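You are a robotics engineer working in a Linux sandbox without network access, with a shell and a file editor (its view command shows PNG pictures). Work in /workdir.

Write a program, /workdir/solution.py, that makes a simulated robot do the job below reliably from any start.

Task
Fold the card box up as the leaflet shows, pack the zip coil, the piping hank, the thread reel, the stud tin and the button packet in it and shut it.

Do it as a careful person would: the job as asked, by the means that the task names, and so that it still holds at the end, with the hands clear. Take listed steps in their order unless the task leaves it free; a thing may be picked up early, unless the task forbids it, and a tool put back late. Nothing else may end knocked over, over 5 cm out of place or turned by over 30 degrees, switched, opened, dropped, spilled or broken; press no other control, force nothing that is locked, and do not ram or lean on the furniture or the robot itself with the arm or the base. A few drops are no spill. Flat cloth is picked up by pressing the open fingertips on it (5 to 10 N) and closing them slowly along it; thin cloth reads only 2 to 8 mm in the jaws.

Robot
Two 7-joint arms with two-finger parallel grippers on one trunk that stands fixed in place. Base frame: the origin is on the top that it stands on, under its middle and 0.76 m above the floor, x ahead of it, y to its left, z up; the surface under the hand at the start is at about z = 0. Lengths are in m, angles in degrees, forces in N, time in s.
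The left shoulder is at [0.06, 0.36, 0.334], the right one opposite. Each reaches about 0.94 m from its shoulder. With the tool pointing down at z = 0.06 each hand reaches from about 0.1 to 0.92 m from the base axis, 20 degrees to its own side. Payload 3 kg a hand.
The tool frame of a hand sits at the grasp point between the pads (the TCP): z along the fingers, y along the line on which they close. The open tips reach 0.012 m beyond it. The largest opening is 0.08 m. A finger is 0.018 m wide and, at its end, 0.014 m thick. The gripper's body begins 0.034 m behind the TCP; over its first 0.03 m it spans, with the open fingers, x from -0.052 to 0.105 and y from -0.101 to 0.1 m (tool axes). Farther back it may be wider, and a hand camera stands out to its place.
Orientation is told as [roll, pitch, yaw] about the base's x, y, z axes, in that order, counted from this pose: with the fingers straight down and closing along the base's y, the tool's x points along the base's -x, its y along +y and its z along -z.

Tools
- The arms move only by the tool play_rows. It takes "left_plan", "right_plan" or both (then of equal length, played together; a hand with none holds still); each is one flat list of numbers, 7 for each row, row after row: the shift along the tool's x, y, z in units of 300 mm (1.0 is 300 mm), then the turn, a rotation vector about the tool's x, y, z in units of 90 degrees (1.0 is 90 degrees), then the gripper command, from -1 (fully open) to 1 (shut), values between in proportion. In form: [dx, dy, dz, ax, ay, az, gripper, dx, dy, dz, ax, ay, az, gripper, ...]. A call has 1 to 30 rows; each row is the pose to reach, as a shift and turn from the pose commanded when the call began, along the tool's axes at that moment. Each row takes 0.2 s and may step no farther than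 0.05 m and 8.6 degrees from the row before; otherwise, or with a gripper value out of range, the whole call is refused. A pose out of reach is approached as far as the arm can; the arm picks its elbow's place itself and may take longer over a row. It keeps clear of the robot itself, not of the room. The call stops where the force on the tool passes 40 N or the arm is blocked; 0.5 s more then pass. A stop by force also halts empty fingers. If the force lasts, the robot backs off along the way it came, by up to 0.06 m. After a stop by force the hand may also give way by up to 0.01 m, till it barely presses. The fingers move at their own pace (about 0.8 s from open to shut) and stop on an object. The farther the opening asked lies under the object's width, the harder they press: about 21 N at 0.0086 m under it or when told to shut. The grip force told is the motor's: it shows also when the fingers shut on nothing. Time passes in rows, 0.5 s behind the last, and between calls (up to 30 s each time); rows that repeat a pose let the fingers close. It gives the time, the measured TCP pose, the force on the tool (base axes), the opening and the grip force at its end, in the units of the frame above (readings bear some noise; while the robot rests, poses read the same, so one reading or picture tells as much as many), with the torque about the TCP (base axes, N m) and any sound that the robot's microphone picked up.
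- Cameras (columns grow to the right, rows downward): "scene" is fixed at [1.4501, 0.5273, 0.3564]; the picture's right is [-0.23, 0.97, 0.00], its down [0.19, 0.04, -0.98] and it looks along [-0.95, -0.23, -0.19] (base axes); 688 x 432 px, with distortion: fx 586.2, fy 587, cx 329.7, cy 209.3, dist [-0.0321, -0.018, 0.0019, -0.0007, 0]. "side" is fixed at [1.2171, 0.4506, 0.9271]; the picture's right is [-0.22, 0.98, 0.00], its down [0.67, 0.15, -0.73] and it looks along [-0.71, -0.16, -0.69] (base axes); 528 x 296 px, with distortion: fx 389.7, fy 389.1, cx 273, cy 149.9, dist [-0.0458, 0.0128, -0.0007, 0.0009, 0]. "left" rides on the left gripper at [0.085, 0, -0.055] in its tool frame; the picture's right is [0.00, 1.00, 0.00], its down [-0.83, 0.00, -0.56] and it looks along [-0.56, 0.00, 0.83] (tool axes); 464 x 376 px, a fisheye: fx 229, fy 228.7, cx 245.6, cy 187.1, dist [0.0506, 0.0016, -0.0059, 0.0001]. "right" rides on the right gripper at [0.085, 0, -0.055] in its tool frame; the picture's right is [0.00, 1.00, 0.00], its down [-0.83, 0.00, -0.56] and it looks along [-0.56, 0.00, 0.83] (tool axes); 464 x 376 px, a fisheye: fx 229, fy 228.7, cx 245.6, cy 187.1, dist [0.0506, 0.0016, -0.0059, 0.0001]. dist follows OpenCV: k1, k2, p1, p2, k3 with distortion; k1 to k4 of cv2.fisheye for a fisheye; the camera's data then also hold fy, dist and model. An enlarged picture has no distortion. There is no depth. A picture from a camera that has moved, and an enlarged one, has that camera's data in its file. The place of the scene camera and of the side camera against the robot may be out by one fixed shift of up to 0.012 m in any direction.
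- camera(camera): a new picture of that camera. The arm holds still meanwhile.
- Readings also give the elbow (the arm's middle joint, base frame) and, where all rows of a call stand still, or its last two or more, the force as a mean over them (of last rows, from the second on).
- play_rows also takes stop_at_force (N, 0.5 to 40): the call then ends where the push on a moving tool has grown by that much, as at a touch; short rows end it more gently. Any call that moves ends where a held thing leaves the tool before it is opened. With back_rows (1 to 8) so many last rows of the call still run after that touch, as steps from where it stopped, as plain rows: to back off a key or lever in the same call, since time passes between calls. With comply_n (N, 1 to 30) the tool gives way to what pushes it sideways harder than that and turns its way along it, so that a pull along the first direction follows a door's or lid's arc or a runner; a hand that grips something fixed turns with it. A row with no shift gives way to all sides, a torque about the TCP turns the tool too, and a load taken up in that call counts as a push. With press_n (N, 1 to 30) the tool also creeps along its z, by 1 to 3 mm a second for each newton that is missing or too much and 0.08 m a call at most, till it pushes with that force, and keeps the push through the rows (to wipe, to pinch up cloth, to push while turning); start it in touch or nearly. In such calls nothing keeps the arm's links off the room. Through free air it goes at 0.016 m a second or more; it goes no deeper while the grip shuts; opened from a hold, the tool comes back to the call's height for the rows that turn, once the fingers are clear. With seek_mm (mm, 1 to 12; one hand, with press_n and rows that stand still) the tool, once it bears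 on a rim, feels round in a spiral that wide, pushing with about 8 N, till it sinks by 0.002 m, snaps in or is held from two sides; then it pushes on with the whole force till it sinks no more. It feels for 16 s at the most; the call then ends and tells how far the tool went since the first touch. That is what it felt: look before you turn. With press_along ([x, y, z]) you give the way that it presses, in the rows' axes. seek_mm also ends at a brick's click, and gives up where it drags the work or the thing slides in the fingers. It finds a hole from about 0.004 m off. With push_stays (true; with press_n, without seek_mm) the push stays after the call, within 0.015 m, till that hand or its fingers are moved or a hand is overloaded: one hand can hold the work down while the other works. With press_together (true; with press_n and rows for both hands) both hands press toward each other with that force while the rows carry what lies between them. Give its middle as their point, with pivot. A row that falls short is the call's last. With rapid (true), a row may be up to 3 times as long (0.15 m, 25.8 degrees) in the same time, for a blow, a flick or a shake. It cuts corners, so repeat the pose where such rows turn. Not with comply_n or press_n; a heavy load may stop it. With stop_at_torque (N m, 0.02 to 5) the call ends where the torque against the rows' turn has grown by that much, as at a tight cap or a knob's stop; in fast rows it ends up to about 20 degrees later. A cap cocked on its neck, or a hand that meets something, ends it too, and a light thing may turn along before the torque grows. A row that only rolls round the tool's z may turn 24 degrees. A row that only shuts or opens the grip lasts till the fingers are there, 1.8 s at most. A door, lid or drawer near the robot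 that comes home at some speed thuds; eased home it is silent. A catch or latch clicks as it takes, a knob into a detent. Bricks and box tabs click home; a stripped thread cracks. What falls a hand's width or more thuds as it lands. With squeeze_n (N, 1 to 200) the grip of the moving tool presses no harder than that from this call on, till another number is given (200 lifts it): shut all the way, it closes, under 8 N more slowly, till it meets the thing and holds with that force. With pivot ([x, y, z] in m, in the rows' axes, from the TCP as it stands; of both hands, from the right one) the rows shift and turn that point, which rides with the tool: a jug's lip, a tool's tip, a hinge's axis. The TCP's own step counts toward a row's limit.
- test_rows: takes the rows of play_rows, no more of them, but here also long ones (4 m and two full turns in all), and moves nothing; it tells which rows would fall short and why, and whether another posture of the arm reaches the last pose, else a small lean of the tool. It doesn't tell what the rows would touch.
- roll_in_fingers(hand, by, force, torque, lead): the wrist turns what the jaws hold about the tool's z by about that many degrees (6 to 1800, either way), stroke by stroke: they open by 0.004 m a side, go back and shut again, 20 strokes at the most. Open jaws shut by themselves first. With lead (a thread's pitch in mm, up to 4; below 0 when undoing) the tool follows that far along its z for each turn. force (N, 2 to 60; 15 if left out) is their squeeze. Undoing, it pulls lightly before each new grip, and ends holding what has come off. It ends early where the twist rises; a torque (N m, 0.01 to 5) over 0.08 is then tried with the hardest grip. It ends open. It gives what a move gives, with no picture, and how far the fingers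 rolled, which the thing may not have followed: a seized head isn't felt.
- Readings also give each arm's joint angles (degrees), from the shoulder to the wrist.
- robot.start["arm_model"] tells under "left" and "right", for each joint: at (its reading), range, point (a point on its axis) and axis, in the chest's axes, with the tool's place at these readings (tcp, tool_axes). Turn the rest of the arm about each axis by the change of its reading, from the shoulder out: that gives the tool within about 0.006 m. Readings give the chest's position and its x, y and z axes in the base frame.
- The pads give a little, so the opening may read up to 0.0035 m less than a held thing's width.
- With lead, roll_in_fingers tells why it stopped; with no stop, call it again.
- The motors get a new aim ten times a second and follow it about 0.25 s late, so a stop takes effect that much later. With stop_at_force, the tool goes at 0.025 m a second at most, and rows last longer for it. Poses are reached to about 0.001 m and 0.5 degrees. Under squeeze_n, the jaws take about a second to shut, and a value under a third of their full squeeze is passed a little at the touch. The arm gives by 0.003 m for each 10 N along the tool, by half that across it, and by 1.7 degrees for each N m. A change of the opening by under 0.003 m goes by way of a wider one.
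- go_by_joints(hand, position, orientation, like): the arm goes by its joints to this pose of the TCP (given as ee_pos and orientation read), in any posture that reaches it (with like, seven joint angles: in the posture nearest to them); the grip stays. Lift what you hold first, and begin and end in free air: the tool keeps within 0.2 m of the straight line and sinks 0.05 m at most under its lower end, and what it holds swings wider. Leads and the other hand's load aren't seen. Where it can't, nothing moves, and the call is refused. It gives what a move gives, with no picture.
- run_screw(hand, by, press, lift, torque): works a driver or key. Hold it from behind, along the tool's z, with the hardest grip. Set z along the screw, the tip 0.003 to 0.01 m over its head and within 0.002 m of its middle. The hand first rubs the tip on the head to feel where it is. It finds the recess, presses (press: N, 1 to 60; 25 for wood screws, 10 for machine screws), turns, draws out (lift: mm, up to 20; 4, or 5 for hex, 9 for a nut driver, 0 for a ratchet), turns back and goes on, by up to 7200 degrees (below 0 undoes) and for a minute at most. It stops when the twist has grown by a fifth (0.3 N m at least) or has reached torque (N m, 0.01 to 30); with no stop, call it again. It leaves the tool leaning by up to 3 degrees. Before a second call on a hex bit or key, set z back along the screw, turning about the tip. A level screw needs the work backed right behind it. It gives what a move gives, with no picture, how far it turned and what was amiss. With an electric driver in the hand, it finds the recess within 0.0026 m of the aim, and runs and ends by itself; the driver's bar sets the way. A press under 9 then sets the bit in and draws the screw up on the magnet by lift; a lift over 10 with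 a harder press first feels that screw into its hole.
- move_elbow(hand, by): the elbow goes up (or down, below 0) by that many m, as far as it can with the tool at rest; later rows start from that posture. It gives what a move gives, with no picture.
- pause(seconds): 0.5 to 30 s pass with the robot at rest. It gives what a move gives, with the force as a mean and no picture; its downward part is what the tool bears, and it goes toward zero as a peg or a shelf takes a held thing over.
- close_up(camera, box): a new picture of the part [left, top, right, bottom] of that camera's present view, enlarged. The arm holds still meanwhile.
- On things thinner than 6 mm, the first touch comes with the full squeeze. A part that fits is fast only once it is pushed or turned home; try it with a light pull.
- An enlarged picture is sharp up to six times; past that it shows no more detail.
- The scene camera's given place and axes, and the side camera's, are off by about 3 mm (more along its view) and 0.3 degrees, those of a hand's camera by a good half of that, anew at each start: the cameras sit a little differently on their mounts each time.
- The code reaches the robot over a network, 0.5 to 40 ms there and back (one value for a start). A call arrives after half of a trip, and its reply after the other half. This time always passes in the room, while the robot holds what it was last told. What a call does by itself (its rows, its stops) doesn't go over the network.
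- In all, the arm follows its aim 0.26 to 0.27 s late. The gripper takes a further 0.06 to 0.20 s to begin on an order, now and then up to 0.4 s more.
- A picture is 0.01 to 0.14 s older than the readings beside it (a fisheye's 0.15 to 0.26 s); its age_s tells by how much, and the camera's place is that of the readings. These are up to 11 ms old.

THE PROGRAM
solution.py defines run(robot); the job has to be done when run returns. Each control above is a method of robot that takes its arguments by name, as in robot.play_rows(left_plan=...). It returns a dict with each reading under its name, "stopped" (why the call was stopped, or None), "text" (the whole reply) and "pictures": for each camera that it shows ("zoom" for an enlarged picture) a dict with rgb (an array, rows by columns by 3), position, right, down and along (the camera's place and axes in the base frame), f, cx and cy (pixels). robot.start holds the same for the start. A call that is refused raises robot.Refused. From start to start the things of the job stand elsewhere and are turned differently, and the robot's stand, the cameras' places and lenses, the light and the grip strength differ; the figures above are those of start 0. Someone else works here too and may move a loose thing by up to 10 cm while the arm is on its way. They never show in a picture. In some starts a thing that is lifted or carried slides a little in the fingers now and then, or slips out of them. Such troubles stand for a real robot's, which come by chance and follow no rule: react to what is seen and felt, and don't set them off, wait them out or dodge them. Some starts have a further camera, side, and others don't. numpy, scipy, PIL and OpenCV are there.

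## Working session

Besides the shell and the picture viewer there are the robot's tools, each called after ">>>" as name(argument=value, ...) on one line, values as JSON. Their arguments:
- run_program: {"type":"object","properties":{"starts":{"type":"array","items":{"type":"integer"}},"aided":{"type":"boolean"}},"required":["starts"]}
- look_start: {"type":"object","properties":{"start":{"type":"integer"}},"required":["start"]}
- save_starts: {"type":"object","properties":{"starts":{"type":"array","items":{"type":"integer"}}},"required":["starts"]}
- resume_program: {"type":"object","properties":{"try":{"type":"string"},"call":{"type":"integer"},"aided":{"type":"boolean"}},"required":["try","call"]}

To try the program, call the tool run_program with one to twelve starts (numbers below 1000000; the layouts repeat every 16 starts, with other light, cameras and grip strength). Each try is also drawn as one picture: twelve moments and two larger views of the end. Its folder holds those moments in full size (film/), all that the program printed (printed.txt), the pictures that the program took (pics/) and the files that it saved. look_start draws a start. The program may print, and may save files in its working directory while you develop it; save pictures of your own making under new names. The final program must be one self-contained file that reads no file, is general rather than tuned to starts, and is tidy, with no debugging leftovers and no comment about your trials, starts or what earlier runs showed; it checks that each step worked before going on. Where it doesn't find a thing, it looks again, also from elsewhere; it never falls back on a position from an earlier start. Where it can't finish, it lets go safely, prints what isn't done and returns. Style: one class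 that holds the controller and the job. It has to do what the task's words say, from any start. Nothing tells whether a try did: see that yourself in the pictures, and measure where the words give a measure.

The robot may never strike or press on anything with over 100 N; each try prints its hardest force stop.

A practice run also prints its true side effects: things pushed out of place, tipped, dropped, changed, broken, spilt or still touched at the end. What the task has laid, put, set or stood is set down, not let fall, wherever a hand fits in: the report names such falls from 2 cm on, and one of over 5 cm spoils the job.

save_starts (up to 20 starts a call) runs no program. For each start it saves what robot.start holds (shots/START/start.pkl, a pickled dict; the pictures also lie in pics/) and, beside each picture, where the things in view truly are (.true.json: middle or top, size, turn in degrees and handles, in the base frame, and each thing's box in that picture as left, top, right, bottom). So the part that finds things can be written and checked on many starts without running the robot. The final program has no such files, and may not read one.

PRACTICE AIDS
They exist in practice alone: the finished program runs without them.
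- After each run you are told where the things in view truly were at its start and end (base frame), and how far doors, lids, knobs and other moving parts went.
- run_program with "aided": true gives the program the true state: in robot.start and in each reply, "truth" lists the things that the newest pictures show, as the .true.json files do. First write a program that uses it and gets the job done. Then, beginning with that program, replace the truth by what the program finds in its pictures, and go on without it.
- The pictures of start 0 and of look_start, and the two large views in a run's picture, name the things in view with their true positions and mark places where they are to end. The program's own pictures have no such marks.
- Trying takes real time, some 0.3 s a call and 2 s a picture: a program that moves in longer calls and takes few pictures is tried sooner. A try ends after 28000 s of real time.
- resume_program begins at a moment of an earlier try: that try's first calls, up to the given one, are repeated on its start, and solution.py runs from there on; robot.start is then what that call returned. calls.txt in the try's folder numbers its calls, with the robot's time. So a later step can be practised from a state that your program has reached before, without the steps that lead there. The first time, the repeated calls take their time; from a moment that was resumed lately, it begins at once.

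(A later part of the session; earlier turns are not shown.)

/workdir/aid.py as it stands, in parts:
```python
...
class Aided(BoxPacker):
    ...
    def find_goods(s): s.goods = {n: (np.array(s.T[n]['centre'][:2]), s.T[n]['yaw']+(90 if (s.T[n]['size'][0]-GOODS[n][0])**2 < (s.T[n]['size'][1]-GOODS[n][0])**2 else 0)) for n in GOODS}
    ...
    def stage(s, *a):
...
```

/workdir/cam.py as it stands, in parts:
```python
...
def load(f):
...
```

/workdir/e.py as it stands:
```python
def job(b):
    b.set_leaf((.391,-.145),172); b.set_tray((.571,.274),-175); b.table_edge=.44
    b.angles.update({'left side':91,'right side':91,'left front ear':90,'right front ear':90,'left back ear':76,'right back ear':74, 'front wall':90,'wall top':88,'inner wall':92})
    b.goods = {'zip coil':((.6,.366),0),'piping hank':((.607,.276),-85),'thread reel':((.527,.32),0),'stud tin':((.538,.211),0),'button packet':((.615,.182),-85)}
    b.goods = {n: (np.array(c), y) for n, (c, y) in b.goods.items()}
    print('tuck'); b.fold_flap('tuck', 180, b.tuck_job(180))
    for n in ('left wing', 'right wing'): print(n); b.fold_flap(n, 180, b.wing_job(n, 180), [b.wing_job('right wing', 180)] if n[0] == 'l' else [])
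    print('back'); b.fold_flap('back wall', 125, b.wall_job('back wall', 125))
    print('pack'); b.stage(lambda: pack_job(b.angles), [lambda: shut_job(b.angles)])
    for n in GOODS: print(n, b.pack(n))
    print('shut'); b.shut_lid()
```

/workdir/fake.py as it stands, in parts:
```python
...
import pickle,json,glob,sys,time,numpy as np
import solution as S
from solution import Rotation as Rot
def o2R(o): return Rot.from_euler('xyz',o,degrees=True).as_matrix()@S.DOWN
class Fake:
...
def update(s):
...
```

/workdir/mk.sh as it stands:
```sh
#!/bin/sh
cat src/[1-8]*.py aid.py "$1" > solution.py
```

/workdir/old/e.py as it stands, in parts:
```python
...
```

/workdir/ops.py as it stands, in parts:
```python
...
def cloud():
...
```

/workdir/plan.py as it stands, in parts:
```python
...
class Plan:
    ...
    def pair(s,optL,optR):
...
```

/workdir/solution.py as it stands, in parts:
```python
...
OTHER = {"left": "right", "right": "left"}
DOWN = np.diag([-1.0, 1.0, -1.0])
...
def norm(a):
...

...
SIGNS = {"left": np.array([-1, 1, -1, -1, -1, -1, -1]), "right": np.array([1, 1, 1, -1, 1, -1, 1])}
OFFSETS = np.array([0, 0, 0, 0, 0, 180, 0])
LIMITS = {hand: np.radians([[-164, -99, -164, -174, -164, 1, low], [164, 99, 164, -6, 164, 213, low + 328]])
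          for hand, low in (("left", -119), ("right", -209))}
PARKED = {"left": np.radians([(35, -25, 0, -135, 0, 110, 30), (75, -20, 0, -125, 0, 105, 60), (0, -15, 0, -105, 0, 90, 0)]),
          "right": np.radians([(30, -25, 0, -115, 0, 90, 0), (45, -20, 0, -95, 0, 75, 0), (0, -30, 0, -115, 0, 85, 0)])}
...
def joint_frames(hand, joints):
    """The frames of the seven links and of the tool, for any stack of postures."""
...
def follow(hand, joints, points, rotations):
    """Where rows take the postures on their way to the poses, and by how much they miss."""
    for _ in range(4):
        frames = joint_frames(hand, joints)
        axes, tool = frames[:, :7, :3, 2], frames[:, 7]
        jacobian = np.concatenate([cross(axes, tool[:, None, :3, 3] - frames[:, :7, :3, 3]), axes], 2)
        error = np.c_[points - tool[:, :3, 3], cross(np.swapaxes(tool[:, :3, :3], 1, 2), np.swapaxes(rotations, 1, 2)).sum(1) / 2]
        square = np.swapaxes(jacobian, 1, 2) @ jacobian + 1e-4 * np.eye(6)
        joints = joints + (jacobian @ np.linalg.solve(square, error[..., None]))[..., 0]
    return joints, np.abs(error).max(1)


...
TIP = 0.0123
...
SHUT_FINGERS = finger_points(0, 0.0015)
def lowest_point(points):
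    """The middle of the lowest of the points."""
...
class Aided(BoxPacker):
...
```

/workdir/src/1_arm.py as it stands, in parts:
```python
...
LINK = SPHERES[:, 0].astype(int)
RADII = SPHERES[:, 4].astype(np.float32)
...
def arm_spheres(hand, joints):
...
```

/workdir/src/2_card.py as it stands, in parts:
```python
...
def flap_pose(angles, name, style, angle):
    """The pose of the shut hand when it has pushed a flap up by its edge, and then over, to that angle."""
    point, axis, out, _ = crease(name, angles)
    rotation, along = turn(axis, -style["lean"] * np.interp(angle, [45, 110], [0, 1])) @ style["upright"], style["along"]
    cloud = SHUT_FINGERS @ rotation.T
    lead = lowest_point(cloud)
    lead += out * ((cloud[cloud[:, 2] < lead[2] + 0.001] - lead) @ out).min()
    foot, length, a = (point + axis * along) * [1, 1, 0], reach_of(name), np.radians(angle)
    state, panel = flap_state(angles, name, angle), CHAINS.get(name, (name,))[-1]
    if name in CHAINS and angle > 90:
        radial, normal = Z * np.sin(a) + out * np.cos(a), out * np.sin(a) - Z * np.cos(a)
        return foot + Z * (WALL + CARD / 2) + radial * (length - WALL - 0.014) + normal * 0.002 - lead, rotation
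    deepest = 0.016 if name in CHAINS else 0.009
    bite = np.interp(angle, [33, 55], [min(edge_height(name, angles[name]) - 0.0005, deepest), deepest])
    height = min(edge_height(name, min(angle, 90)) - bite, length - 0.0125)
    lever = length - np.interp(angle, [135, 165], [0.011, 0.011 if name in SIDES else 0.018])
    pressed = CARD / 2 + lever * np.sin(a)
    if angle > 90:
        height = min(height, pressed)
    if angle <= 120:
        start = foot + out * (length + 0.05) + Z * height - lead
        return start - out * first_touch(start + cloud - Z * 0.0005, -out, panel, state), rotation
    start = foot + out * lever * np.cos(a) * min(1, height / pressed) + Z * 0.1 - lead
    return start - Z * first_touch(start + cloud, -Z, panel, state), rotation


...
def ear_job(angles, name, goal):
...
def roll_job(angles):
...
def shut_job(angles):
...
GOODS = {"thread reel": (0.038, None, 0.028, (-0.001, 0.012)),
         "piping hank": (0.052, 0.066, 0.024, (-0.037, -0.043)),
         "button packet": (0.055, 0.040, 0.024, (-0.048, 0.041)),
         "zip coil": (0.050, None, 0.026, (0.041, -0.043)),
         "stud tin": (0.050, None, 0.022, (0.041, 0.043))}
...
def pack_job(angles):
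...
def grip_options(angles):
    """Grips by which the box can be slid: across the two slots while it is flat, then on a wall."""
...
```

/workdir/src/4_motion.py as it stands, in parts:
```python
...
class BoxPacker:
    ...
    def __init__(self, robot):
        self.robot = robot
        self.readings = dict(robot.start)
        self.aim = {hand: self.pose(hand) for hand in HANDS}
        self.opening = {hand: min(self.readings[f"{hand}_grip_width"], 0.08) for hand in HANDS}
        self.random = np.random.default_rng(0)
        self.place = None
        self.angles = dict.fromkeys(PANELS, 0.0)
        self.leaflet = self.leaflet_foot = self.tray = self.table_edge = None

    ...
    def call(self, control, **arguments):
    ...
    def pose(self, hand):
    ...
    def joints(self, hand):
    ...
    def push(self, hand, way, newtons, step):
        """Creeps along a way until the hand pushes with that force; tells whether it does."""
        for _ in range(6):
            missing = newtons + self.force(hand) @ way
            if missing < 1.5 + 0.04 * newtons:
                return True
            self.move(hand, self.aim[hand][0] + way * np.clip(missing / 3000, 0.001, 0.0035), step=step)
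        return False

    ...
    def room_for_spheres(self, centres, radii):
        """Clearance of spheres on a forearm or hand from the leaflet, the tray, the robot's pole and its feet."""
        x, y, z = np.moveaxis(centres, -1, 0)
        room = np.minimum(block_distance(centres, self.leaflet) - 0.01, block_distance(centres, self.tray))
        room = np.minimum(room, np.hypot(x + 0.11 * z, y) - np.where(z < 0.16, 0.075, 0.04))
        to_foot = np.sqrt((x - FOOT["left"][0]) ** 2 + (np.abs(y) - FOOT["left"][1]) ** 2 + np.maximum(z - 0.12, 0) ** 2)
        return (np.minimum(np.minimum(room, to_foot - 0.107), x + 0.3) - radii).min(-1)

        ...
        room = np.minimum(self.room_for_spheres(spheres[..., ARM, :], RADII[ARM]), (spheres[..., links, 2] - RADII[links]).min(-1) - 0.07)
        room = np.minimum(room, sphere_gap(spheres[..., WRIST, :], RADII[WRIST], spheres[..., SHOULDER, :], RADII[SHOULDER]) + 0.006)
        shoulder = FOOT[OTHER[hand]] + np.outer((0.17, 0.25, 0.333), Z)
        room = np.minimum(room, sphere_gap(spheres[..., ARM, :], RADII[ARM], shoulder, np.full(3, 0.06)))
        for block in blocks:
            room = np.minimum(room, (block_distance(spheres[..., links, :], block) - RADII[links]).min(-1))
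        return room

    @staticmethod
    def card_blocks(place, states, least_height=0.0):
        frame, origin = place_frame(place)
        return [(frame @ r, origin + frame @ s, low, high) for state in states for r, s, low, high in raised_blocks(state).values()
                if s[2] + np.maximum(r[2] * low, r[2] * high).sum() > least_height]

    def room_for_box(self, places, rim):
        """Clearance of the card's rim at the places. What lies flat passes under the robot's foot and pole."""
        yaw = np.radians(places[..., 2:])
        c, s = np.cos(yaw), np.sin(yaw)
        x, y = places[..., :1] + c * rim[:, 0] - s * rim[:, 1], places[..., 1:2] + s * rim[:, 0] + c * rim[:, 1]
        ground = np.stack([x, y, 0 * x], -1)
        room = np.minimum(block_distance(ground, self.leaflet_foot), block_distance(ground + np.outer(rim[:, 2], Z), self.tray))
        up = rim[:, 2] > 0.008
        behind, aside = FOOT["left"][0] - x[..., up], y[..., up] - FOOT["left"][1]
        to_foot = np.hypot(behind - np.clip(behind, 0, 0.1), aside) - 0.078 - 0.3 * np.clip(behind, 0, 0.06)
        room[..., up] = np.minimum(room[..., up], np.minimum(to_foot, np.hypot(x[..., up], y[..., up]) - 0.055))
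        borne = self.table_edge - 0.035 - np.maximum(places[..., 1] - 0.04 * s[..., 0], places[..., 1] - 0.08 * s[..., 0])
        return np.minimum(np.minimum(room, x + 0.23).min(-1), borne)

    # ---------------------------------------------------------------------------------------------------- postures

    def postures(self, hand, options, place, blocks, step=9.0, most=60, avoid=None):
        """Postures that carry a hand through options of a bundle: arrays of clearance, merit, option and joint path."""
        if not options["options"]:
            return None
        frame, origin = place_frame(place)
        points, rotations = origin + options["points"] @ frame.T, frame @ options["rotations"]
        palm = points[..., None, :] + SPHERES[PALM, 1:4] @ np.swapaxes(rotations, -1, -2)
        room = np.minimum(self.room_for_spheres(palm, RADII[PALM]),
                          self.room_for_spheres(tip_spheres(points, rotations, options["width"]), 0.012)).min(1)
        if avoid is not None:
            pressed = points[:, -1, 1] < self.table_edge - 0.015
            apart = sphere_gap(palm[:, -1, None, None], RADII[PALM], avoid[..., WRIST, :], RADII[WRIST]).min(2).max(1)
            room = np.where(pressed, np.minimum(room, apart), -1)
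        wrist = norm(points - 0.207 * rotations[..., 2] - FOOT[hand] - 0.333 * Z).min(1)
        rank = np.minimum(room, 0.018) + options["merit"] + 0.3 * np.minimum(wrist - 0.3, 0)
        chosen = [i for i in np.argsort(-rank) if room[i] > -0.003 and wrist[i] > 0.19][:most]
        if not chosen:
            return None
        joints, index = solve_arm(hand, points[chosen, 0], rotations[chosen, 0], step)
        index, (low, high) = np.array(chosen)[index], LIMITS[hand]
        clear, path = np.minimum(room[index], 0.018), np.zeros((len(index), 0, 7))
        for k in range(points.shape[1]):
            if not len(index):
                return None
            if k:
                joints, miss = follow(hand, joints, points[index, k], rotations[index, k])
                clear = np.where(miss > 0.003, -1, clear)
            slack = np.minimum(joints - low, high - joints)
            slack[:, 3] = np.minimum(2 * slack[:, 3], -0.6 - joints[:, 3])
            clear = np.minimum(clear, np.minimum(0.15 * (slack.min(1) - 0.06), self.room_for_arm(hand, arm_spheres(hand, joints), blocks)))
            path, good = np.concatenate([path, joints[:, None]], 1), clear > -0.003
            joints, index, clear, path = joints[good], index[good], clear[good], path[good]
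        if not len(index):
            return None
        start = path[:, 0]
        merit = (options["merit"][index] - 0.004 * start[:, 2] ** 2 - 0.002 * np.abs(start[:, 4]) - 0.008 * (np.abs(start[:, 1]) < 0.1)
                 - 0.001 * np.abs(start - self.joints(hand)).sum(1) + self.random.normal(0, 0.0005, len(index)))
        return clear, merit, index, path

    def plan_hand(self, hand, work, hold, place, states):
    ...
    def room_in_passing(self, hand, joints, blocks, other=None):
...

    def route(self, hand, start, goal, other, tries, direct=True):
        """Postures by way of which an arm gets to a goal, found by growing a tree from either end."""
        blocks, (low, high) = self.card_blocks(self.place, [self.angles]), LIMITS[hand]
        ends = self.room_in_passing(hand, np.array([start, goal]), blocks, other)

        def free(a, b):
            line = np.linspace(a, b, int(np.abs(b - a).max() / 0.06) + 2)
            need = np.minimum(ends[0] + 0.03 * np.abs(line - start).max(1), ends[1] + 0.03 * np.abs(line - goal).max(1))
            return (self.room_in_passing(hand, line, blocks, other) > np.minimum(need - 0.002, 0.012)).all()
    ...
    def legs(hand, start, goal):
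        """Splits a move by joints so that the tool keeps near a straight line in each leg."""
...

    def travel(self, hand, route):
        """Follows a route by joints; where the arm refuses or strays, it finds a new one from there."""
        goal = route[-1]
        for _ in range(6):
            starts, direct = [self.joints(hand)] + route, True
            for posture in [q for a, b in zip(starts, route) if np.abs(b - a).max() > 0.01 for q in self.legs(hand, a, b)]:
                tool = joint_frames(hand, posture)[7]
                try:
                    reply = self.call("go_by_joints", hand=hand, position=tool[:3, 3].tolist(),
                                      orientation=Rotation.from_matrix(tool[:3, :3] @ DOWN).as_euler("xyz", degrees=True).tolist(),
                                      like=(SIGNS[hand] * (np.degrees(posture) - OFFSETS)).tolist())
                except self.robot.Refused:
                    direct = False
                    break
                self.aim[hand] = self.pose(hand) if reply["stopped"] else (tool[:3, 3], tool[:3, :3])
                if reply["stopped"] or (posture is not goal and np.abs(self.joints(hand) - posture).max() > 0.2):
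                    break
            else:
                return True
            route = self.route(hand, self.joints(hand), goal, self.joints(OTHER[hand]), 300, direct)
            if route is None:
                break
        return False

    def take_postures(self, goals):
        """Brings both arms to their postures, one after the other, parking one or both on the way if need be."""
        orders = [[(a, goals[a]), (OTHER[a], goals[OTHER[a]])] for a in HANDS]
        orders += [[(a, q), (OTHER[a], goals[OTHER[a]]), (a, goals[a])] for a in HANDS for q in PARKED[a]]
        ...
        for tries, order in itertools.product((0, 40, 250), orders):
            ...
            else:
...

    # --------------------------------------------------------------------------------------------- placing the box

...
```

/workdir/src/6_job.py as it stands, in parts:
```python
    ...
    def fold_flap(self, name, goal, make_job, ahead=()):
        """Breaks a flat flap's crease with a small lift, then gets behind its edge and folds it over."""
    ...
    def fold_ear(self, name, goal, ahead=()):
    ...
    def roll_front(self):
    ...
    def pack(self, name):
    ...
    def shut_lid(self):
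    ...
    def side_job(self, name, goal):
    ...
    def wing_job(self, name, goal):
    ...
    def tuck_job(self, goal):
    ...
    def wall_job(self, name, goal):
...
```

View /workdir/w/m.png

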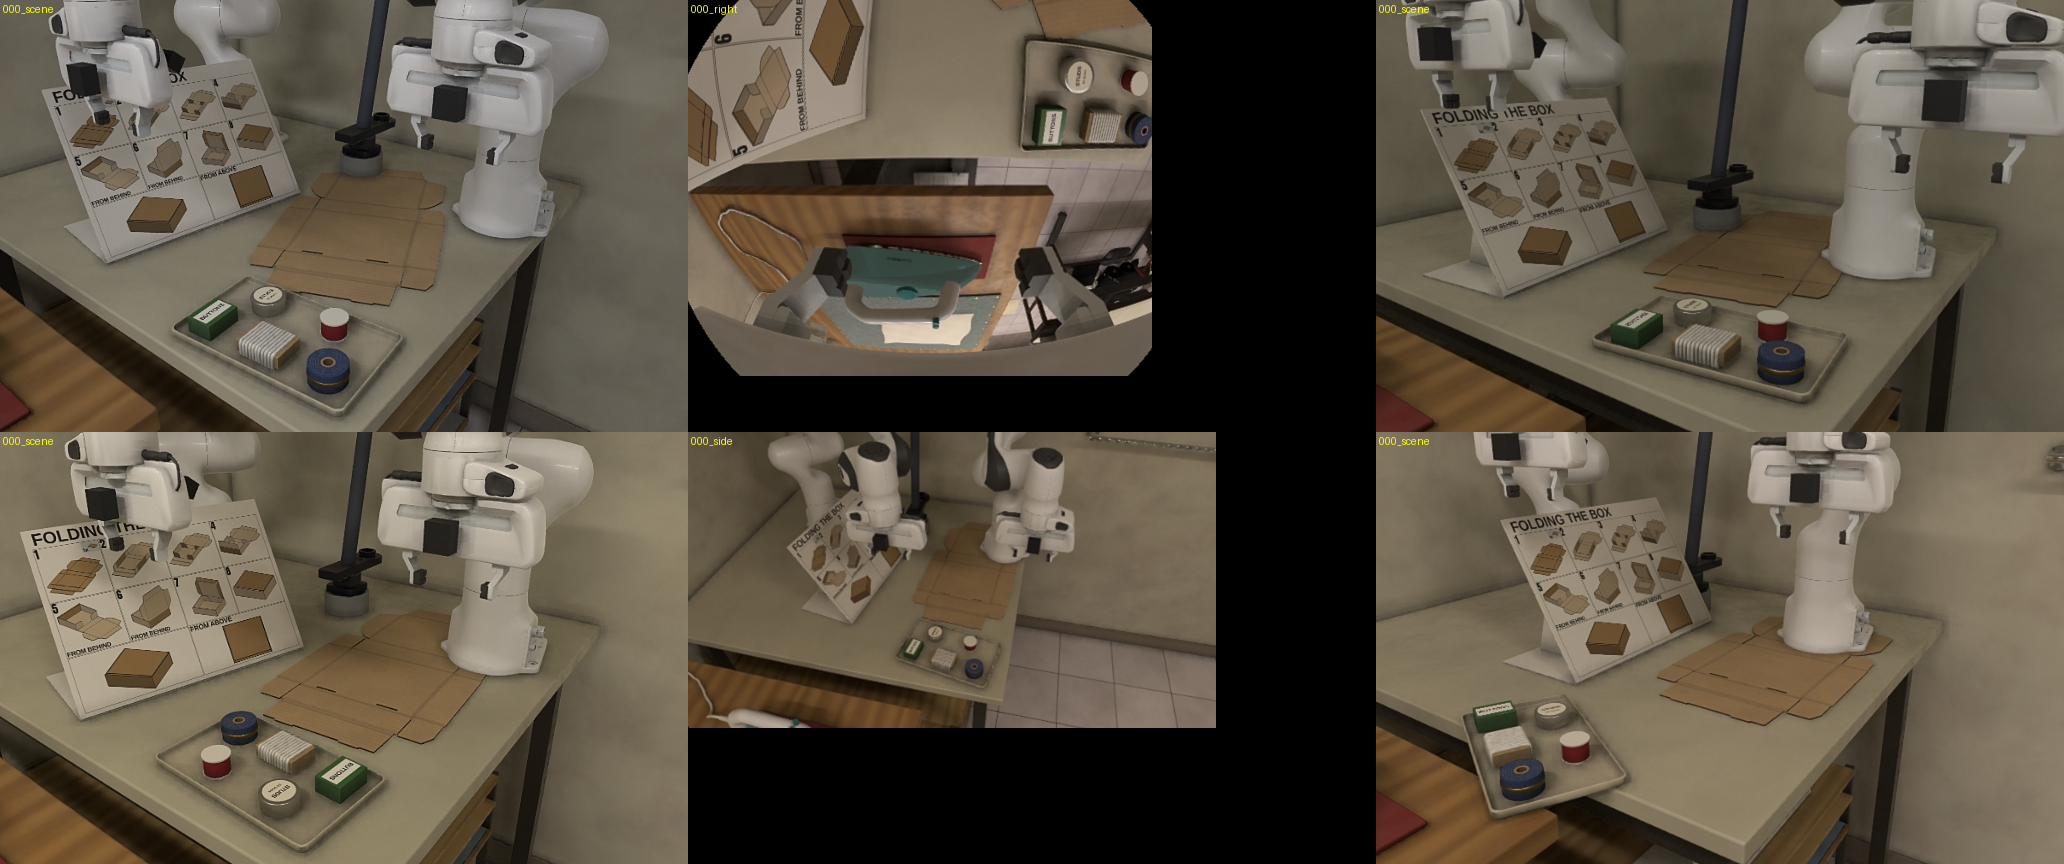

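```bash
cd /workdir; export OMP_NUM_THREADS=1 OPENBLAS_NUM_THREADS=1; python3 - <<'EOF'
p='src/2_card.py'; s=open(p).read()
s=s.replace('''    lead = lowest_point(cloud)
    lead += out * ((cloud[cloud[:, 2] < lead[2] + 0.001] - lead) @ out).min()
''','''    sole = cloud[SHUT_FINGERS[:, 2] > TIP - 0.0001]
    lead = lowest_point(sole[sole @ out < (sole @ out).min() + 0.001])
''')
open(p,'w').write(s)
p='src/4_motion.py'; s=open(p).read()
s=s.replace('''        return (np.minimum(np.minimum(room, to_foot - 0.107), x + 0.3) - radii).min(-1)''','''        walls = np.minimum(np.minimum(x + 0.3, 0.85 - x), np.minimum(y + 0.53, 0.8 - y))
        return (np.minimum(np.minimum(room, to_foot - 0.107), walls) - radii).min(-1)''')
a=s.index('    def route(self'); b=s.index('    @staticmethod\n    def legs')
s=s[:a]+'''    @staticmethod
    def exits(hand, joints):
        """Postures with the hand lifted clear, which are the likeliest first steps of a route."""
        tool = joint_frames(hand, joints)[7]
        lifted = follow(hand, np.tile(joints, (2, 1)), tool[:3, 3] + np.outer((0.1, 0.22), Z), np.tile(tool[:3, :3], (2, 1, 1)))[0]
        swung = joints + np.outer((0.4, 0.9), (0, 0, 0, 1, 0, -1, 0))
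        return list(np.clip(np.vstack([lifted, swung]), LIMITS[hand][0] + 0.1, LIMITS[hand][1] - 0.1))

    def route(self, hand, start, goal, other, tries, direct=True):
        """Postures by way of which an arm gets to a goal, found by growing a tree from either end."""
        blocks, (low, high) = self.card_blocks(self.place, [self.angles]), LIMITS[hand]
        ends = self.room_in_passing(hand, np.array([start, goal]), blocks, other)

        def free(a, b):
            line = np.linspace(a, b, int(np.abs(b - a).max() / 0.06) + 2)
            need = np.minimum(ends[0] + 0.03 * np.abs(line - start).max(1), ends[1] + 0.03 * np.abs(line - goal).max(1))
            return (self.room_in_passing(hand, line, blocks, other) > np.minimum(need - 0.003, 0.012)).all()

        if ends[1] < -0.01:
            return None
        if direct and free(start, goal):
            return [goal]
        trees = [[[start]], [[goal]]]
        first = [q for pair in zip(*(self.exits(hand, end) + list(PARKED[hand]) for end in (start, goal))) for q in pair]
        for attempt in range(tries):
            grown, met = trees[attempt % 2], trees[1 - attempt % 2]
            wish = start + (goal - start) * self.random.uniform(-0.1, 1.1) + self.random.normal(0, 0.25 + 0.002 * attempt, 7)
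            wish = first[attempt] if attempt < len(first) else np.clip(wish, low + 0.1, high - 0.1)
            branch = min(grown, key=lambda b: norm(b[-1] - wish))
            node = wish if attempt < len(first) else branch[-1] + (wish - branch[-1]) * min(1, 0.6 / np.abs(wish - branch[-1]).max())
            if abs(node[1]) < 0.1 or not free(branch[-1], node):
                continue
            grown.append(branch + [node])
            for nearest in sorted(met, key=lambda b: norm(b[-1] - node))[:4 if attempt < len(first) else 1]:
                if free(node, nearest[-1]):
                    path = (grown[-1] + nearest[::-1])[::-1 if attempt % 2 else 1]
                    kept = [0] if direct else [0, 1]
                    while kept[-1] < len(path) - 1:
                        at = kept[-1]
                        kept.append(next(k for k in range(len(path) - 1, at, -1) if k == at + 1 or free(path[at], path[k])))
                    return [path[k] for k in kept[1:]]
        return None

'''+s[b:]
a=s.index('    def take_postures'); b=s.index('    # --------------------------------------------------------------------------------------------- placing')
s=s[:a]+'''    def find_routes(self, starts, goals, efforts):
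        """Routes that bring both arms to their postures, one after the other, parking one or both on the way if need be."""
        orders = [[(a, goals[a]), (OTHER[a], goals[OTHER[a]])] for a in HANDS]
        orders += [[(a, q), (OTHER[a], goals[OTHER[a]]), (a, goals[a])] for a in HANDS
                   for q in [self.exits(a, starts[a])[-1], self.exits(a, goals[a])[-1], *PARKED[a]]]
        orders += [[(a, self.exits(a, starts[a])[-1]), (OTHER[a], PARKED[OTHER[a]][0]), (a, q), (OTHER[a], goals[OTHER[a]]), (a, goals[a])]
                   for a in HANDS for q in (self.exits(a, goals[a])[-1], PARKED[a][0])]
        orders += [[(a, PARKED[a][0]), (OTHER[a], PARKED[OTHER[a]][0])] + order for a in HANDS for order in orders[:2]]
        for tries, order in itertools.product(efforts, orders):
            at, routes = dict(starts), []
            for hand, goal in order:
                routes.append((hand, [at[hand]] + (self.route(hand, at[hand], goal, at[OTHER[hand]], tries) or [])))
                at[hand] = goal
                if len(routes[-1][1]) == 1:
                    break
            else:
                return routes
        return None

    def take_postures(self, goals):
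        """Brings both arms to their postures; if they are in each other's way, they first go back as they came."""
        for efforts in ((0, 14, 60), (0, 14, 200)):
            routes = self.find_routes({hand: self.joints(hand) for hand in HANDS}, goals, efforts)
            if routes and all(self.travel(hand, route[1:]) for hand, route in routes):
                self.way_back = [(hand, route[::-1]) for hand, route in routes[::-1]]
                return True
            way_back, self.way_back = self.way_back, []
            for hand, route in way_back * (routes is None):
                step = self.route(hand, self.joints(hand), route[0], self.joints(OTHER[hand]), 60)
                if step is None or not self.travel(hand, step + route[1:]):
                    break
        self.shunned += list(goals.items())
        return False

'''+s[b:]
s=s.replace('''        self.place = None
''','''        self.way_back, self.shunned = [], []
        self.place = None
''',1)
s=s.replace('''        return clear, merit, index, path
''','''        for posture in (q for name, q in self.shunned if name == hand):
            merit -= 0.02 * (np.abs(start - posture).max(1) < 0.3)
        return clear, merit, index, path
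''')
s=s.replace('''        for _ in range(6):
            grips = grip_options(self.angles)''','''        for _ in range(4):
            grips = grip_options(self.angles)''')
open(p,'w').write(s)
EOF
./mk.sh e.py; cat > t.py <<'EOF'
import json,time
from solution import *
from fake import Fake
f=Fake(4); l=json.load(open('runs/054_start4/log.json'))[81]; f.start.update(l); f.st.update(l)
b=Aided(f); b.update(); b.place=np.array([.344,.356,78.]); b.angles.update({'left side':91,'right side':91,'left front ear':90,'right front ear':90,'left back ear':76,'right back ear':74, 'front wall':90,'wall top':88,'inner wall':92,'left wing':94,'tuck':75})
g={'left':np.radians(SIGNS['left']*[8,-7,-22,163,-14,38,-193]+OFFSETS),'right':PARKED['right'][0]}
for e in (0,14,60,200):
    t=time.time(); r=b.find_routes({h:b.joints(h) for h in HANDS},g,[e]); print(e,time.time()-t,r and [(h,np.degrees(q).round()) for h,q in r])
    if r: break
EOF
python3 t.py
```

```text
0 0.14540362358093262 None
14 0.4018716812133789 None
60 0.880824089050293 None
200 2.484968423843384 None
```

```bash
cd /workdir; export OMP_NUM_THREADS=1 OPENBLAS_NUM_THREADS=1; cat >> t.py <<'EOF'
blocks=b.card_blocks(b.place,[b.angles])
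def worst(h,q,o):
    a,c=arm_spheres(h,q),arm_spheres(OTHER[h],o); d=norm(a[:,None]-c[None])-RADII[:,None]-RADII[None]-.022; i,j=np.unravel_index(d.argmin(),d.shape); return round(d.min()*1000),LINK[i],i,LINK[j],j
ql,qr=b.joints('left'),b.joints('right'); print(np.degrees(ql).round(),np.degrees(qr).round(),worst('left',ql,qr))
for e in b.exits('left',ql)+list(PARKED['left'])+[g['left']]:
    print(np.degrees(e).round(),joint_frames('left',e)[7,:3,3].round(2),worst('left',e,qr),b.room_in_passing('left',np.linspace(ql,e,8),blocks,qr).round(3))
    print('      ',[ (1000*b.room_in_passing('right',np.linspace(qr,x,8),blocks,e).min()).round() for x in b.exits('right',qr)+list(PARKED['right'])])
print(b.room_in_passing('right',PARKED['right'],blocks),b.room_in_passing('left',g['left'][None],blocks,PARKED['right'][0]))
EOF
python3 t.py
```

```text
0 0.14833450317382812 None
14 0.6177623271942139 None
60 1.5488038063049316 None
200 4.204443693161011 None
[ -42.    8.    5. -148.  -21.  158.  174.] [  84.   23.   -4. -123.  -40.  123.  -63.] (19, np.int64(1), np.int64(5), np.int64(5), np.int64(25))
[ -46.   -7.   10. -147.  -10.  143.  164.] [0.42 0.09 0.22] (23, np.int64(1), np.int64(5), np.int64(5), np.int64(25)) [0.019 0.019 0.02  0.021 0.021 0.022 0.023 0.023]
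       [np.float64(20.0), np.float64(-28.0), np.float64(-15.0), np.float64(-89.0), np.float64(-77.0), np.float64(-89.0), np.float64(-97.0)]
[ -56.  -19.   20. -138.   -1.  124.  156.] [0.42 0.09 0.34] (36, np.int64(1), np.int64(4), np.int64(5), np.int64(25)) [0.019 0.021 0.024 0.027 0.029 0.032 0.034 0.036]
       [np.float64(25.0), np.float64(22.0), np.float64(-1.0), np.float64(-84.0), np.float64(-94.0), np.float64(-82.0), np.float64(-55.0)]
[ -42.    8.    5. -125.  -21.  135.  174.] [ 0.49 -0.01  0.24] (19, np.int64(1), np.int64(5), np.int64(5), np.int64(25)) [0.019 0.019 0.019 0.019 0.019 0.019 0.019 0.019]
       [np.float64(15.0), np.float64(-6.0), np.float64(-37.0), np.float64(-107.0), np.float64(-77.0), np.float64(-93.0), np.float64(-66.0)]
[-42.   8.   5. -96. -21. 106. 174.] [ 0.51 -0.07  0.43] (19, np.int64(1), np.int64(5), np.int64(5), np.int64(25)) [0.019 0.019 0.019 0.019 0.019 0.019 0.019 0.019]
       [np.float64(15.0), np.float64(-6.0), np.float64(-37.0), np.float64(-107.0), np.float64(-90.0), np.float64(-71.0), np.float64(-75.0)]
[  35.  -25.    0. -135.    0.  110.   30.] [0.4  0.6  0.39] (-27, np.int64(1), np.int64(5), np.int64(5), np.int64(25)) [ 0.019  0.004 -0.01  -0.022 -0.031 -0.035 -0.034 -0.027]
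       [np.float64(-33.0), np.float64(-37.0), np.float64(-67.0), np.float64(-63.0), np.float64(-27.0), np.float64(-27.0), np.float64(-27.0)]
[  75.  -20.    0. -125.    0.  105.   60.] [0.18 0.79 0.43] (20, np.int64(1), np.int64(5), np.int64(5), np.int64(25)) [ 0.019 -0.004 -0.023 -0.034 -0.034 -0.022 -0.061 -0.098]
       [np.float64(7.0), np.float64(-20.0), np.float64(-48.0), np.float64(-64.0), np.float64(20.0), np.float64(18.0), np.float64(20.0)]
[   0.  -15.    0. -105.    0.   90.    0.] [0.53 0.36 0.54] (-30, np.int64(1), np.int64(5), np.int64(5), np.int64(25)) [ 0.019  0.01   0.002 -0.005 -0.013 -0.019 -0.025 -0.03 ]
       [np.float64(-35.0), np.float64(-38.0), np.float64(-51.0), np.float64(-52.0), np.float64(-30.0), np.float64(-30.0), np.float64(-30.0)]
[  -8.   -7.   22. -163.   14.  142.  193.] [0.36 0.44 0.12] (-23, np.int64(1), np.int64(5), np.int64(5), np.int64(25)) [ 0.019  0.012  0.005 -0.001 -0.007 -0.013 -0.018 -0.023]
       [np.float64(-28.0), np.float64(-31.0), np.float64(-42.0), np.float64(-66.0), np.float64(-23.0), np.float64(-23.0), np.float64(-23.0)]
[0.03664996 0.05396883 0.05799995] [0.03367927]
```

```bash
cd /workdir; export OMP_NUM_THREADS=1 OPENBLAS_NUM_THREADS=1; python3 - <<'EOF'
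p='src/4_motion.py'; s=open(p).read()
a=s.index('    @staticmethod\n    def exits'); b=s.index('    @staticmethod\n    def legs')
s=s[:a]+'''    def wish(self, hand, joints, target):
        """A posture worth trying next: the hand shifted, the arm parked, or something on the way to the target."""
        kind, noise = self.random.integers(6), self.random.normal(0, 1, 7)
        if kind < 2:
            tool = joint_frames(hand, joints[None])[:, 7]
            joints = follow(hand, joints[None], tool[:, :3, 3] + 0.08 * noise[:3] + 0.1 * kind * Z, tool[:, :3, :3])[0][0]
        elif kind == 2:
            joints = np.r_[PARKED[hand][self.random.integers(len(PARKED[hand]))][:6], (joints[6] + target[6]) / 2]
        else:
            joints = joints + (target - joints) * self.random.uniform(0, 1.2) + 0.2 * (kind - 3) * noise
        return np.clip(joints, LIMITS[hand][0] + 0.1, LIMITS[hand][1] - 0.1)

    def route(self, goal, direct):
        """Pairs of postures that lead to a goal with one arm moving at a time, found by growing a tree from either end."""
        ends, blocks = np.array([[self.joints(hand) for hand in HANDS], goal]), self.card_blocks(self.place, [self.angles])
        rooms = np.array([[self.room_in_passing(HANDS[i], end[i:i + 1], blocks, end[1 - i])[0] for i in (0, 1)] for end in ends])

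        def advance(pair, i, posture):
            line = np.linspace(pair[i], posture, int(np.abs(posture - pair[i]).max() / 0.06) + 2)
            need = (rooms[:, i] + 0.03 * np.abs(line[:, None] - ends[:, i]).max(2)).min(1) - 0.003
            free = self.room_in_passing(HANDS[i], line, blocks, pair[1 - i]) > np.minimum(need, 0.012)
            moved = pair.copy()
            moved[i] = line[-1 if free.all() else max(free.argmin() - 2, 0)]
            return moved

        def join(a, b):
            for i in (0, 1):
                middle = advance(a, i, b[i])
                if (middle[i] == b[i]).all() and (advance(middle, 1 - i, b[1 - i]) == b).all():
                    return [middle, b]
            return None

        trees, path = [[[end]] for end in ends], [*ends] if direct and join(*ends) else None
        for attempt in range(1200 * (rooms[1].min() > -0.01)):
            if path:
                break
            grown, met, i = trees[attempt % 2], trees[1 - attempt % 2], self.random.integers(2)
            branch = grown[int(len(grown) * self.random.uniform() ** 0.6)] if attempt % 10 > 1 else grown[0]
            node = advance(branch[-1], i, self.wish(HANDS[i], branch[-1][i], met[0][0][i]))
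            if np.abs(node - branch[-1]).max() > 0.15 and abs(node[i, 1]) > 0.1:
                grown.append(branch + [node])
                for nearest in [min(met, key=lambda b: np.abs(b[-1] - node).sum()), met[self.random.integers(len(met))]]:
                    if not path and join(*(node, nearest[-1])[::-1 if attempt % 2 else 1]):
                        path = (grown[-1] + nearest[::-1])[::-1 if attempt % 2 else 1]
        route, at = path and [path[0]], 0
        while path and at < len(path) - 1:
            for k in range(len(path) - 1 if direct or at else 1, at, -1):
                steps = join(path[at], path[k])
                if steps:
                    break
            route, at = route + (steps or [path[k]]), k
        return route

'''+s[b:]
a=s.index('    def travel(self'); b=s.index('    # --------------------------------------------------------------------------------------------- placing')
s=s[:a]+'''    def travel(self, hand, start, goal):
        """Moves one arm by its joints and tells whether it kept to the way."""
        for posture in self.legs(hand, start, goal):
            tool = joint_frames(hand, posture)[7]
            try:
                reply = self.call("go_by_joints", hand=hand, position=tool[:3, 3].tolist(),
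                                  orientation=Rotation.from_matrix(tool[:3, :3] @ DOWN).as_euler("xyz", degrees=True).tolist(),
                                  like=(SIGNS[hand] * (np.degrees(posture) - OFFSETS)).tolist())
            except self.robot.Refused:
                return False
            self.aim[hand] = self.pose(hand) if reply["stopped"] else (tool[:3, 3], tool[:3, :3])
            if reply["stopped"] or np.abs(self.joints(hand) - posture).max() > 0.25:
                return False
        return True

    def take_postures(self, goals):
        """Brings both arms to their postures; where one refuses or strays, a new route is found from there."""
        for attempt in range(4):
            route = self.route([goals[hand] for hand in HANDS], attempt == 0)
            if route is None:
                break
            if all(self.travel(hand, a[i], b[i]) for a, b in zip(route, route[1:]) for i, hand in enumerate(HANDS)
                   if np.abs(b[i] - a[i]).max() > 0.01):
                return True
        self.shunned += list(goals.items())
        return False

'''+s[b:]
s=s.replace("self.way_back, self.shunned = [], []","self.shunned = []")
open(p,'w').write(s)
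EOF
./mk.sh e.py; cat > t.py <<'EOF'
import json,time
from solution import *
from fake import Fake
f=Fake(4); l=json.load(open('runs/054_start4/log.json'))[81]; f.start.update(l); f.st.update(l)
b=Aided(f); b.update(); b.place=np.array([.344,.356,78.]); b.angles.update({'left side':91,'right side':91,'left front ear':90,'right front ear':90,'left back ear':76,'right back ear':74, 'front wall':90,'wall top':88,'inner wall':92,'left wing':94,'tuck':75})
g=[np.radians(SIGNS['left']*[8,-7,-22,163,-14,38,-193]+OFFSETS),PARKED['right'][0]]
for e in range(8):
    t=time.time(); r=b.route(g,True); print(e,round(time.time()-t,1),r and [('LR'[i],round(np.degrees(np.abs(y[i]-x[i]).max()))) for x,y in zip(r,r[1:]) for i in (0,1) if np.abs(y[i]-x[i]).max()>.01])
EOF
python3 t.py
```

```text
0 0.3 [('L', 43), ('R', 10), ('L', 38), ('R', 57)]
1 0.2 [('R', 9), ('L', 35), ('R', 62)]
2 0.1 [('L', 53), ('R', 63), ('L', 37)]
3 0.3 [('L', 44), ('R', 10), ('L', 45), ('R', 53)]
4 0.1 [('L', 37), ('R', 63), ('L', 30)]
5 0.3 [('L', 49), ('R', 12), ('L', 87), ('R', 15), ('L', 46), ('R', 43)]
6 0.8 [('L', 97), ('R', 63), ('L', 82)]
7 0.3 [('L', 51), ('R', 63), ('L', 59)]
```

```bash
cd /workdir; export OMP_NUM_THREADS=1 OPENBLAS_NUM_THREADS=1; cat > e_main.py <<'EOF'
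def job(b):
    b.find_goods()
    for n in ('left side', 'right side'):
        if b.angles[n] < 55: print(n); b.fold_flap(n, 176, b.side_job(n, 176), [b.side_job('right side', 176)] if n == 'left side' else [])
    for n in ('left front ear', 'right front ear', 'left back ear', 'right back ear'):
        if b.angles[n] < 55: print(n); b.fold_ear(n, 150, [lambda: ear_job(b.angles, n.replace('left', 'right'), 150)] if n[0] == 'l' else [])
    if b.angles['front wall'] < 30: print('front'); b.fold_flap('front wall', 115, b.wall_job('front wall', 115), [lambda: roll_job(b.angles)])
    if b.angles['inner wall'] < 80: print('roll'); b.roll_front()
    print('tuck'); b.fold_flap('tuck', 180, b.tuck_job(180))
    for n in ('left wing', 'right wing'): print(n); b.fold_flap(n, 180, b.wing_job(n, 180), [b.wing_job('right wing', 180)] if n[0] == 'l' else [])
    print('back'); b.fold_flap('back wall', 125, b.wall_job('back wall', 125))
    print('pack'); b.stage(lambda: pack_job(b.angles), [lambda: shut_job(b.angles)])
    for n in GOODS: print(n, b.pack(n))
    print('shut'); b.shut_lid()
EOF
cat > mkf.sh <<'EOF'
#!/bin/sh
cat src/[1-8]*.py aid.py e_main.py > dry.py
EOF
chmod +x mkf.sh; ./mkf.sh; sed -i 's/^import solution as S/import dry as S/; s/^from solution import Rotation/from dry import Rotation/' fake.py; mkdir -p w/f; (for i in 0 1 2 3 4 5 6 7 8 9 10 11 12 13 14 15; do timeout 900 python3 fake.py $i > w/f/$i.txt 2>&1; done) > /dev/null 2>&1 &
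sleep 1; ./mk.sh e.py
```

```text
(no output)
```

>>> resume_program(try="runs/053_start4", call=208, aided=true)

```text
start 4: the program crashed; ended at 759 s after 166 calls; force stops 1, the hardest at 40 N; side effects: kit box on the floor; picture: runs/055_start4/film.png
truly, at the start (base frame, m): card box middle [0.279, 0.179, 0.002], turned 112.0 degrees; zip coil middle [0.6, 0.366, 0.017], turned -175.0 degrees; card box inside top [0.278, 0.178, 0.003], turned 112.0 degrees; piping hank middle [0.607, 0.276, 0.016], turned -175.0 degrees; thread reel middle [0.527, 0.32, 0.018], turned -175.0 degrees; stud tin middle [0.538, 0.211, 0.015], turned -175.0 degrees; button packet middle [0.615, 0.182, 0.016], turned -175.0 degrees; card box right front ear middle [0.335, 0.34, 0.002], turned to -0.0 degrees (shut 90.0, open 0.0); card box inner wall middle [0.439, 0.245, 0.002], turned to -0.0 degrees (shut 90.0, open 0.0); card box wall top middle [0.412, 0.233, 0.002], turned to -0.0 degrees (shut 90.0, open 0.0); card box front wall middle [0.384, 0.222, 0.002], turned to -0.0 degrees (shut 90.0, open 0.0); card box right side middle [0.231, 0.297, 0.002], turned to 0.0 degrees (shut 90.0, open 0.0); leaflet middle [0.391, -0.145, 0.133], turned 172.0 degrees; card box left front ear middle [0.432, 0.103, 0.002], turned to -0.0 degrees (shut 90.0, open 0.0); notions tray middle [0.571, 0.274, 0.006], turned -175.0 degrees; iron heat dial middle [0.92, -0.035, 0.087], turned to 0.0 degrees (shut 0.0, open 270.0)
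truly, at the end (base frame, m): card box middle [0.486, 0.399, -0.758], turned 5.0 degrees; zip coil middle [0.6, 0.366, 0.017], turned -175.0 degrees; card box inside top [0.486, 0.401, -0.757], turned 5.0 degrees; piping hank middle [0.607, 0.276, 0.016], turned -175.0 degrees; thread reel middle [0.527, 0.32, 0.018], turned -175.0 degrees; stud tin middle [0.538, 0.211, 0.015], turned -175.0 degrees; button packet middle [0.615, 0.182, 0.016], turned -175.0 degrees; notions tray middle [0.571, 0.274, 0.006], turned -175.0 degrees
truly, parts that move: card box right front ear turns from 90 (shut) to 0 (open) degrees: -0 at the start, -0 to 89.6 on the way, 89.6 at the end; card box inner wall turns from 90 (shut) to 0 (open) degrees: -0 at the start, -0 to 90.8 on the way, 90.8 at the end; card box wall top turns from 90 (shut) to 0 (open) degrees: -0 at the start, -0 to 88.8 on the way, 88.5 at the end; card box front wall turns from 90 (shut) to 0 (open) degrees: -0 at the start, -0 to 89.5 on the way, 89.5 at the end; card box right side turns from 90 (shut) to 0 (open) degrees: 0 at the start, 0 to 91.4 on the way, 89.1 at the end; card box left front ear turns from 90 (shut) to 0 (open) degrees: -0 at the start, -0 to 89.6 on the way, 89.6 at the end; iron heat dial turns from 0 (shut) to 270 (open) degrees: 0 at the start, 0 to 0 on the way, 0 at the end; card box left side turns from 90 (shut) to 0 (open) degrees: 91.4 at the start, 89.1 to 91.4 on the way, 89.1 at the end
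peak F [0.2 0.4 0.3] H [ 0.5 -1.9 28.6] w 0.0001 FW:90 WT:89 IW:91 tuck:90 LS:90 LW:90 LFE:90 LBE:76 RS:91 RW:93 RBE:74
   t=646 cpu=37 FW:90 WT:89 IW:91 tuck:90 LS:90 LW:90 LFE:90 LBE:76 RS:91 RW:93 RFE:90 RBE:74 [  0.254   0.414 114.   ]
back
  slide [  0.254   0.414 114.   ] -> [ 0.33  0.4  60.  ] room 0.022 cpu=48
   at [ 0.329  0.4   60.   ]
  right works, clear 0.014 [0. 0. 0.] hold [ 0.045 -0.102  0.043] [  0. -30. 180.]
STOP stopped in row 7 (right hand): the force on the tool passed its limit at 40
   crack 5.4
   t=701 cpu=50 FW:90 WT:88 IW:91 lid:4 tuck:90 LS:90 LW:90 LFE:90 LBE:76 RS:91 RW:93 RFE:90 RBE:74 [ 0.33   0.401 60.   ]
!! right hand out of reach, approached as far as the arm can: row 2 (row 2: the arm would meet the other arm; short by 0.006 m and 1.0 degrees)
   peak F [ 0.1 -0.6  0.2] H [-0.5  0.1  2.2] w 0.0 FW:90 WT:88 IW:91 lid:11 tuck:90 LS:89 LW:90 LFE:90 LBE:76 RS:91 RW:93 RBE:74
!! right hand out of reach, approached as far as the arm can: row 1 (row 1: the arm would meet the other arm; short by 0.008 m and 1.0 degrees)
   peak F [0.3 0.7 0. ] H [ 0.1  0.3 -0.1] w 0.0 FW:90 WT:88 IW:91 lid:11 tuck:90 LS:90 LW:90 LFE:90 LBE:76 RS:91 RW:93 RBE:74
   t=719 cpu=50 FW:90 WT:88 IW:91 lid:11 tuck:90 LS:89 LW:90 LFE:90 LBE:76 RS:91 RW:93 RFE:90 RBE:74 [ 0.331  0.403 60.   ]
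pack
  slide [ 0.331  0.403 60.   ] -> [ 0.39  0.16 18.  ] room 0.011 cpu=54
   at [  0.427   0.501 185.   ]
  slide [  0.427   0.501 185.   ] -> [ 0.375  0.115 -6.   ] room -0.103 cpu=59
!! heard: thud, thud
   at [  0.486   0.399 275.   ]
Traceback (most recent call last):
  File "solution.py", line 1206, in run
    try: b.locate_box(); print(b.state()); job(b)
                                           ~~~^^^
  File "solution.py", line 1216, in job
    print('pack'); b.stage(lambda: pack_job(b.angles), [lambda: shut_job(b.angles)])
                   ~~~~~~~^^^^^^^^^^^^^^^^^^^^^^^^^^^^^^^^^^^^^^^^^^^^^^^^^^^^^^^^^^
  File "solution.py", line 1201, in stage
    p = super().stage(*a); ori = lambda R: Rotation.from_matrix(R@DOWN).as_euler('xyz', degrees=True).round()
  File "solution.py", line 980, in stage
    raise RuntimeError("no place was found at which both hands reach the box")
RuntimeError: no place was found at which both hands reach the box
```

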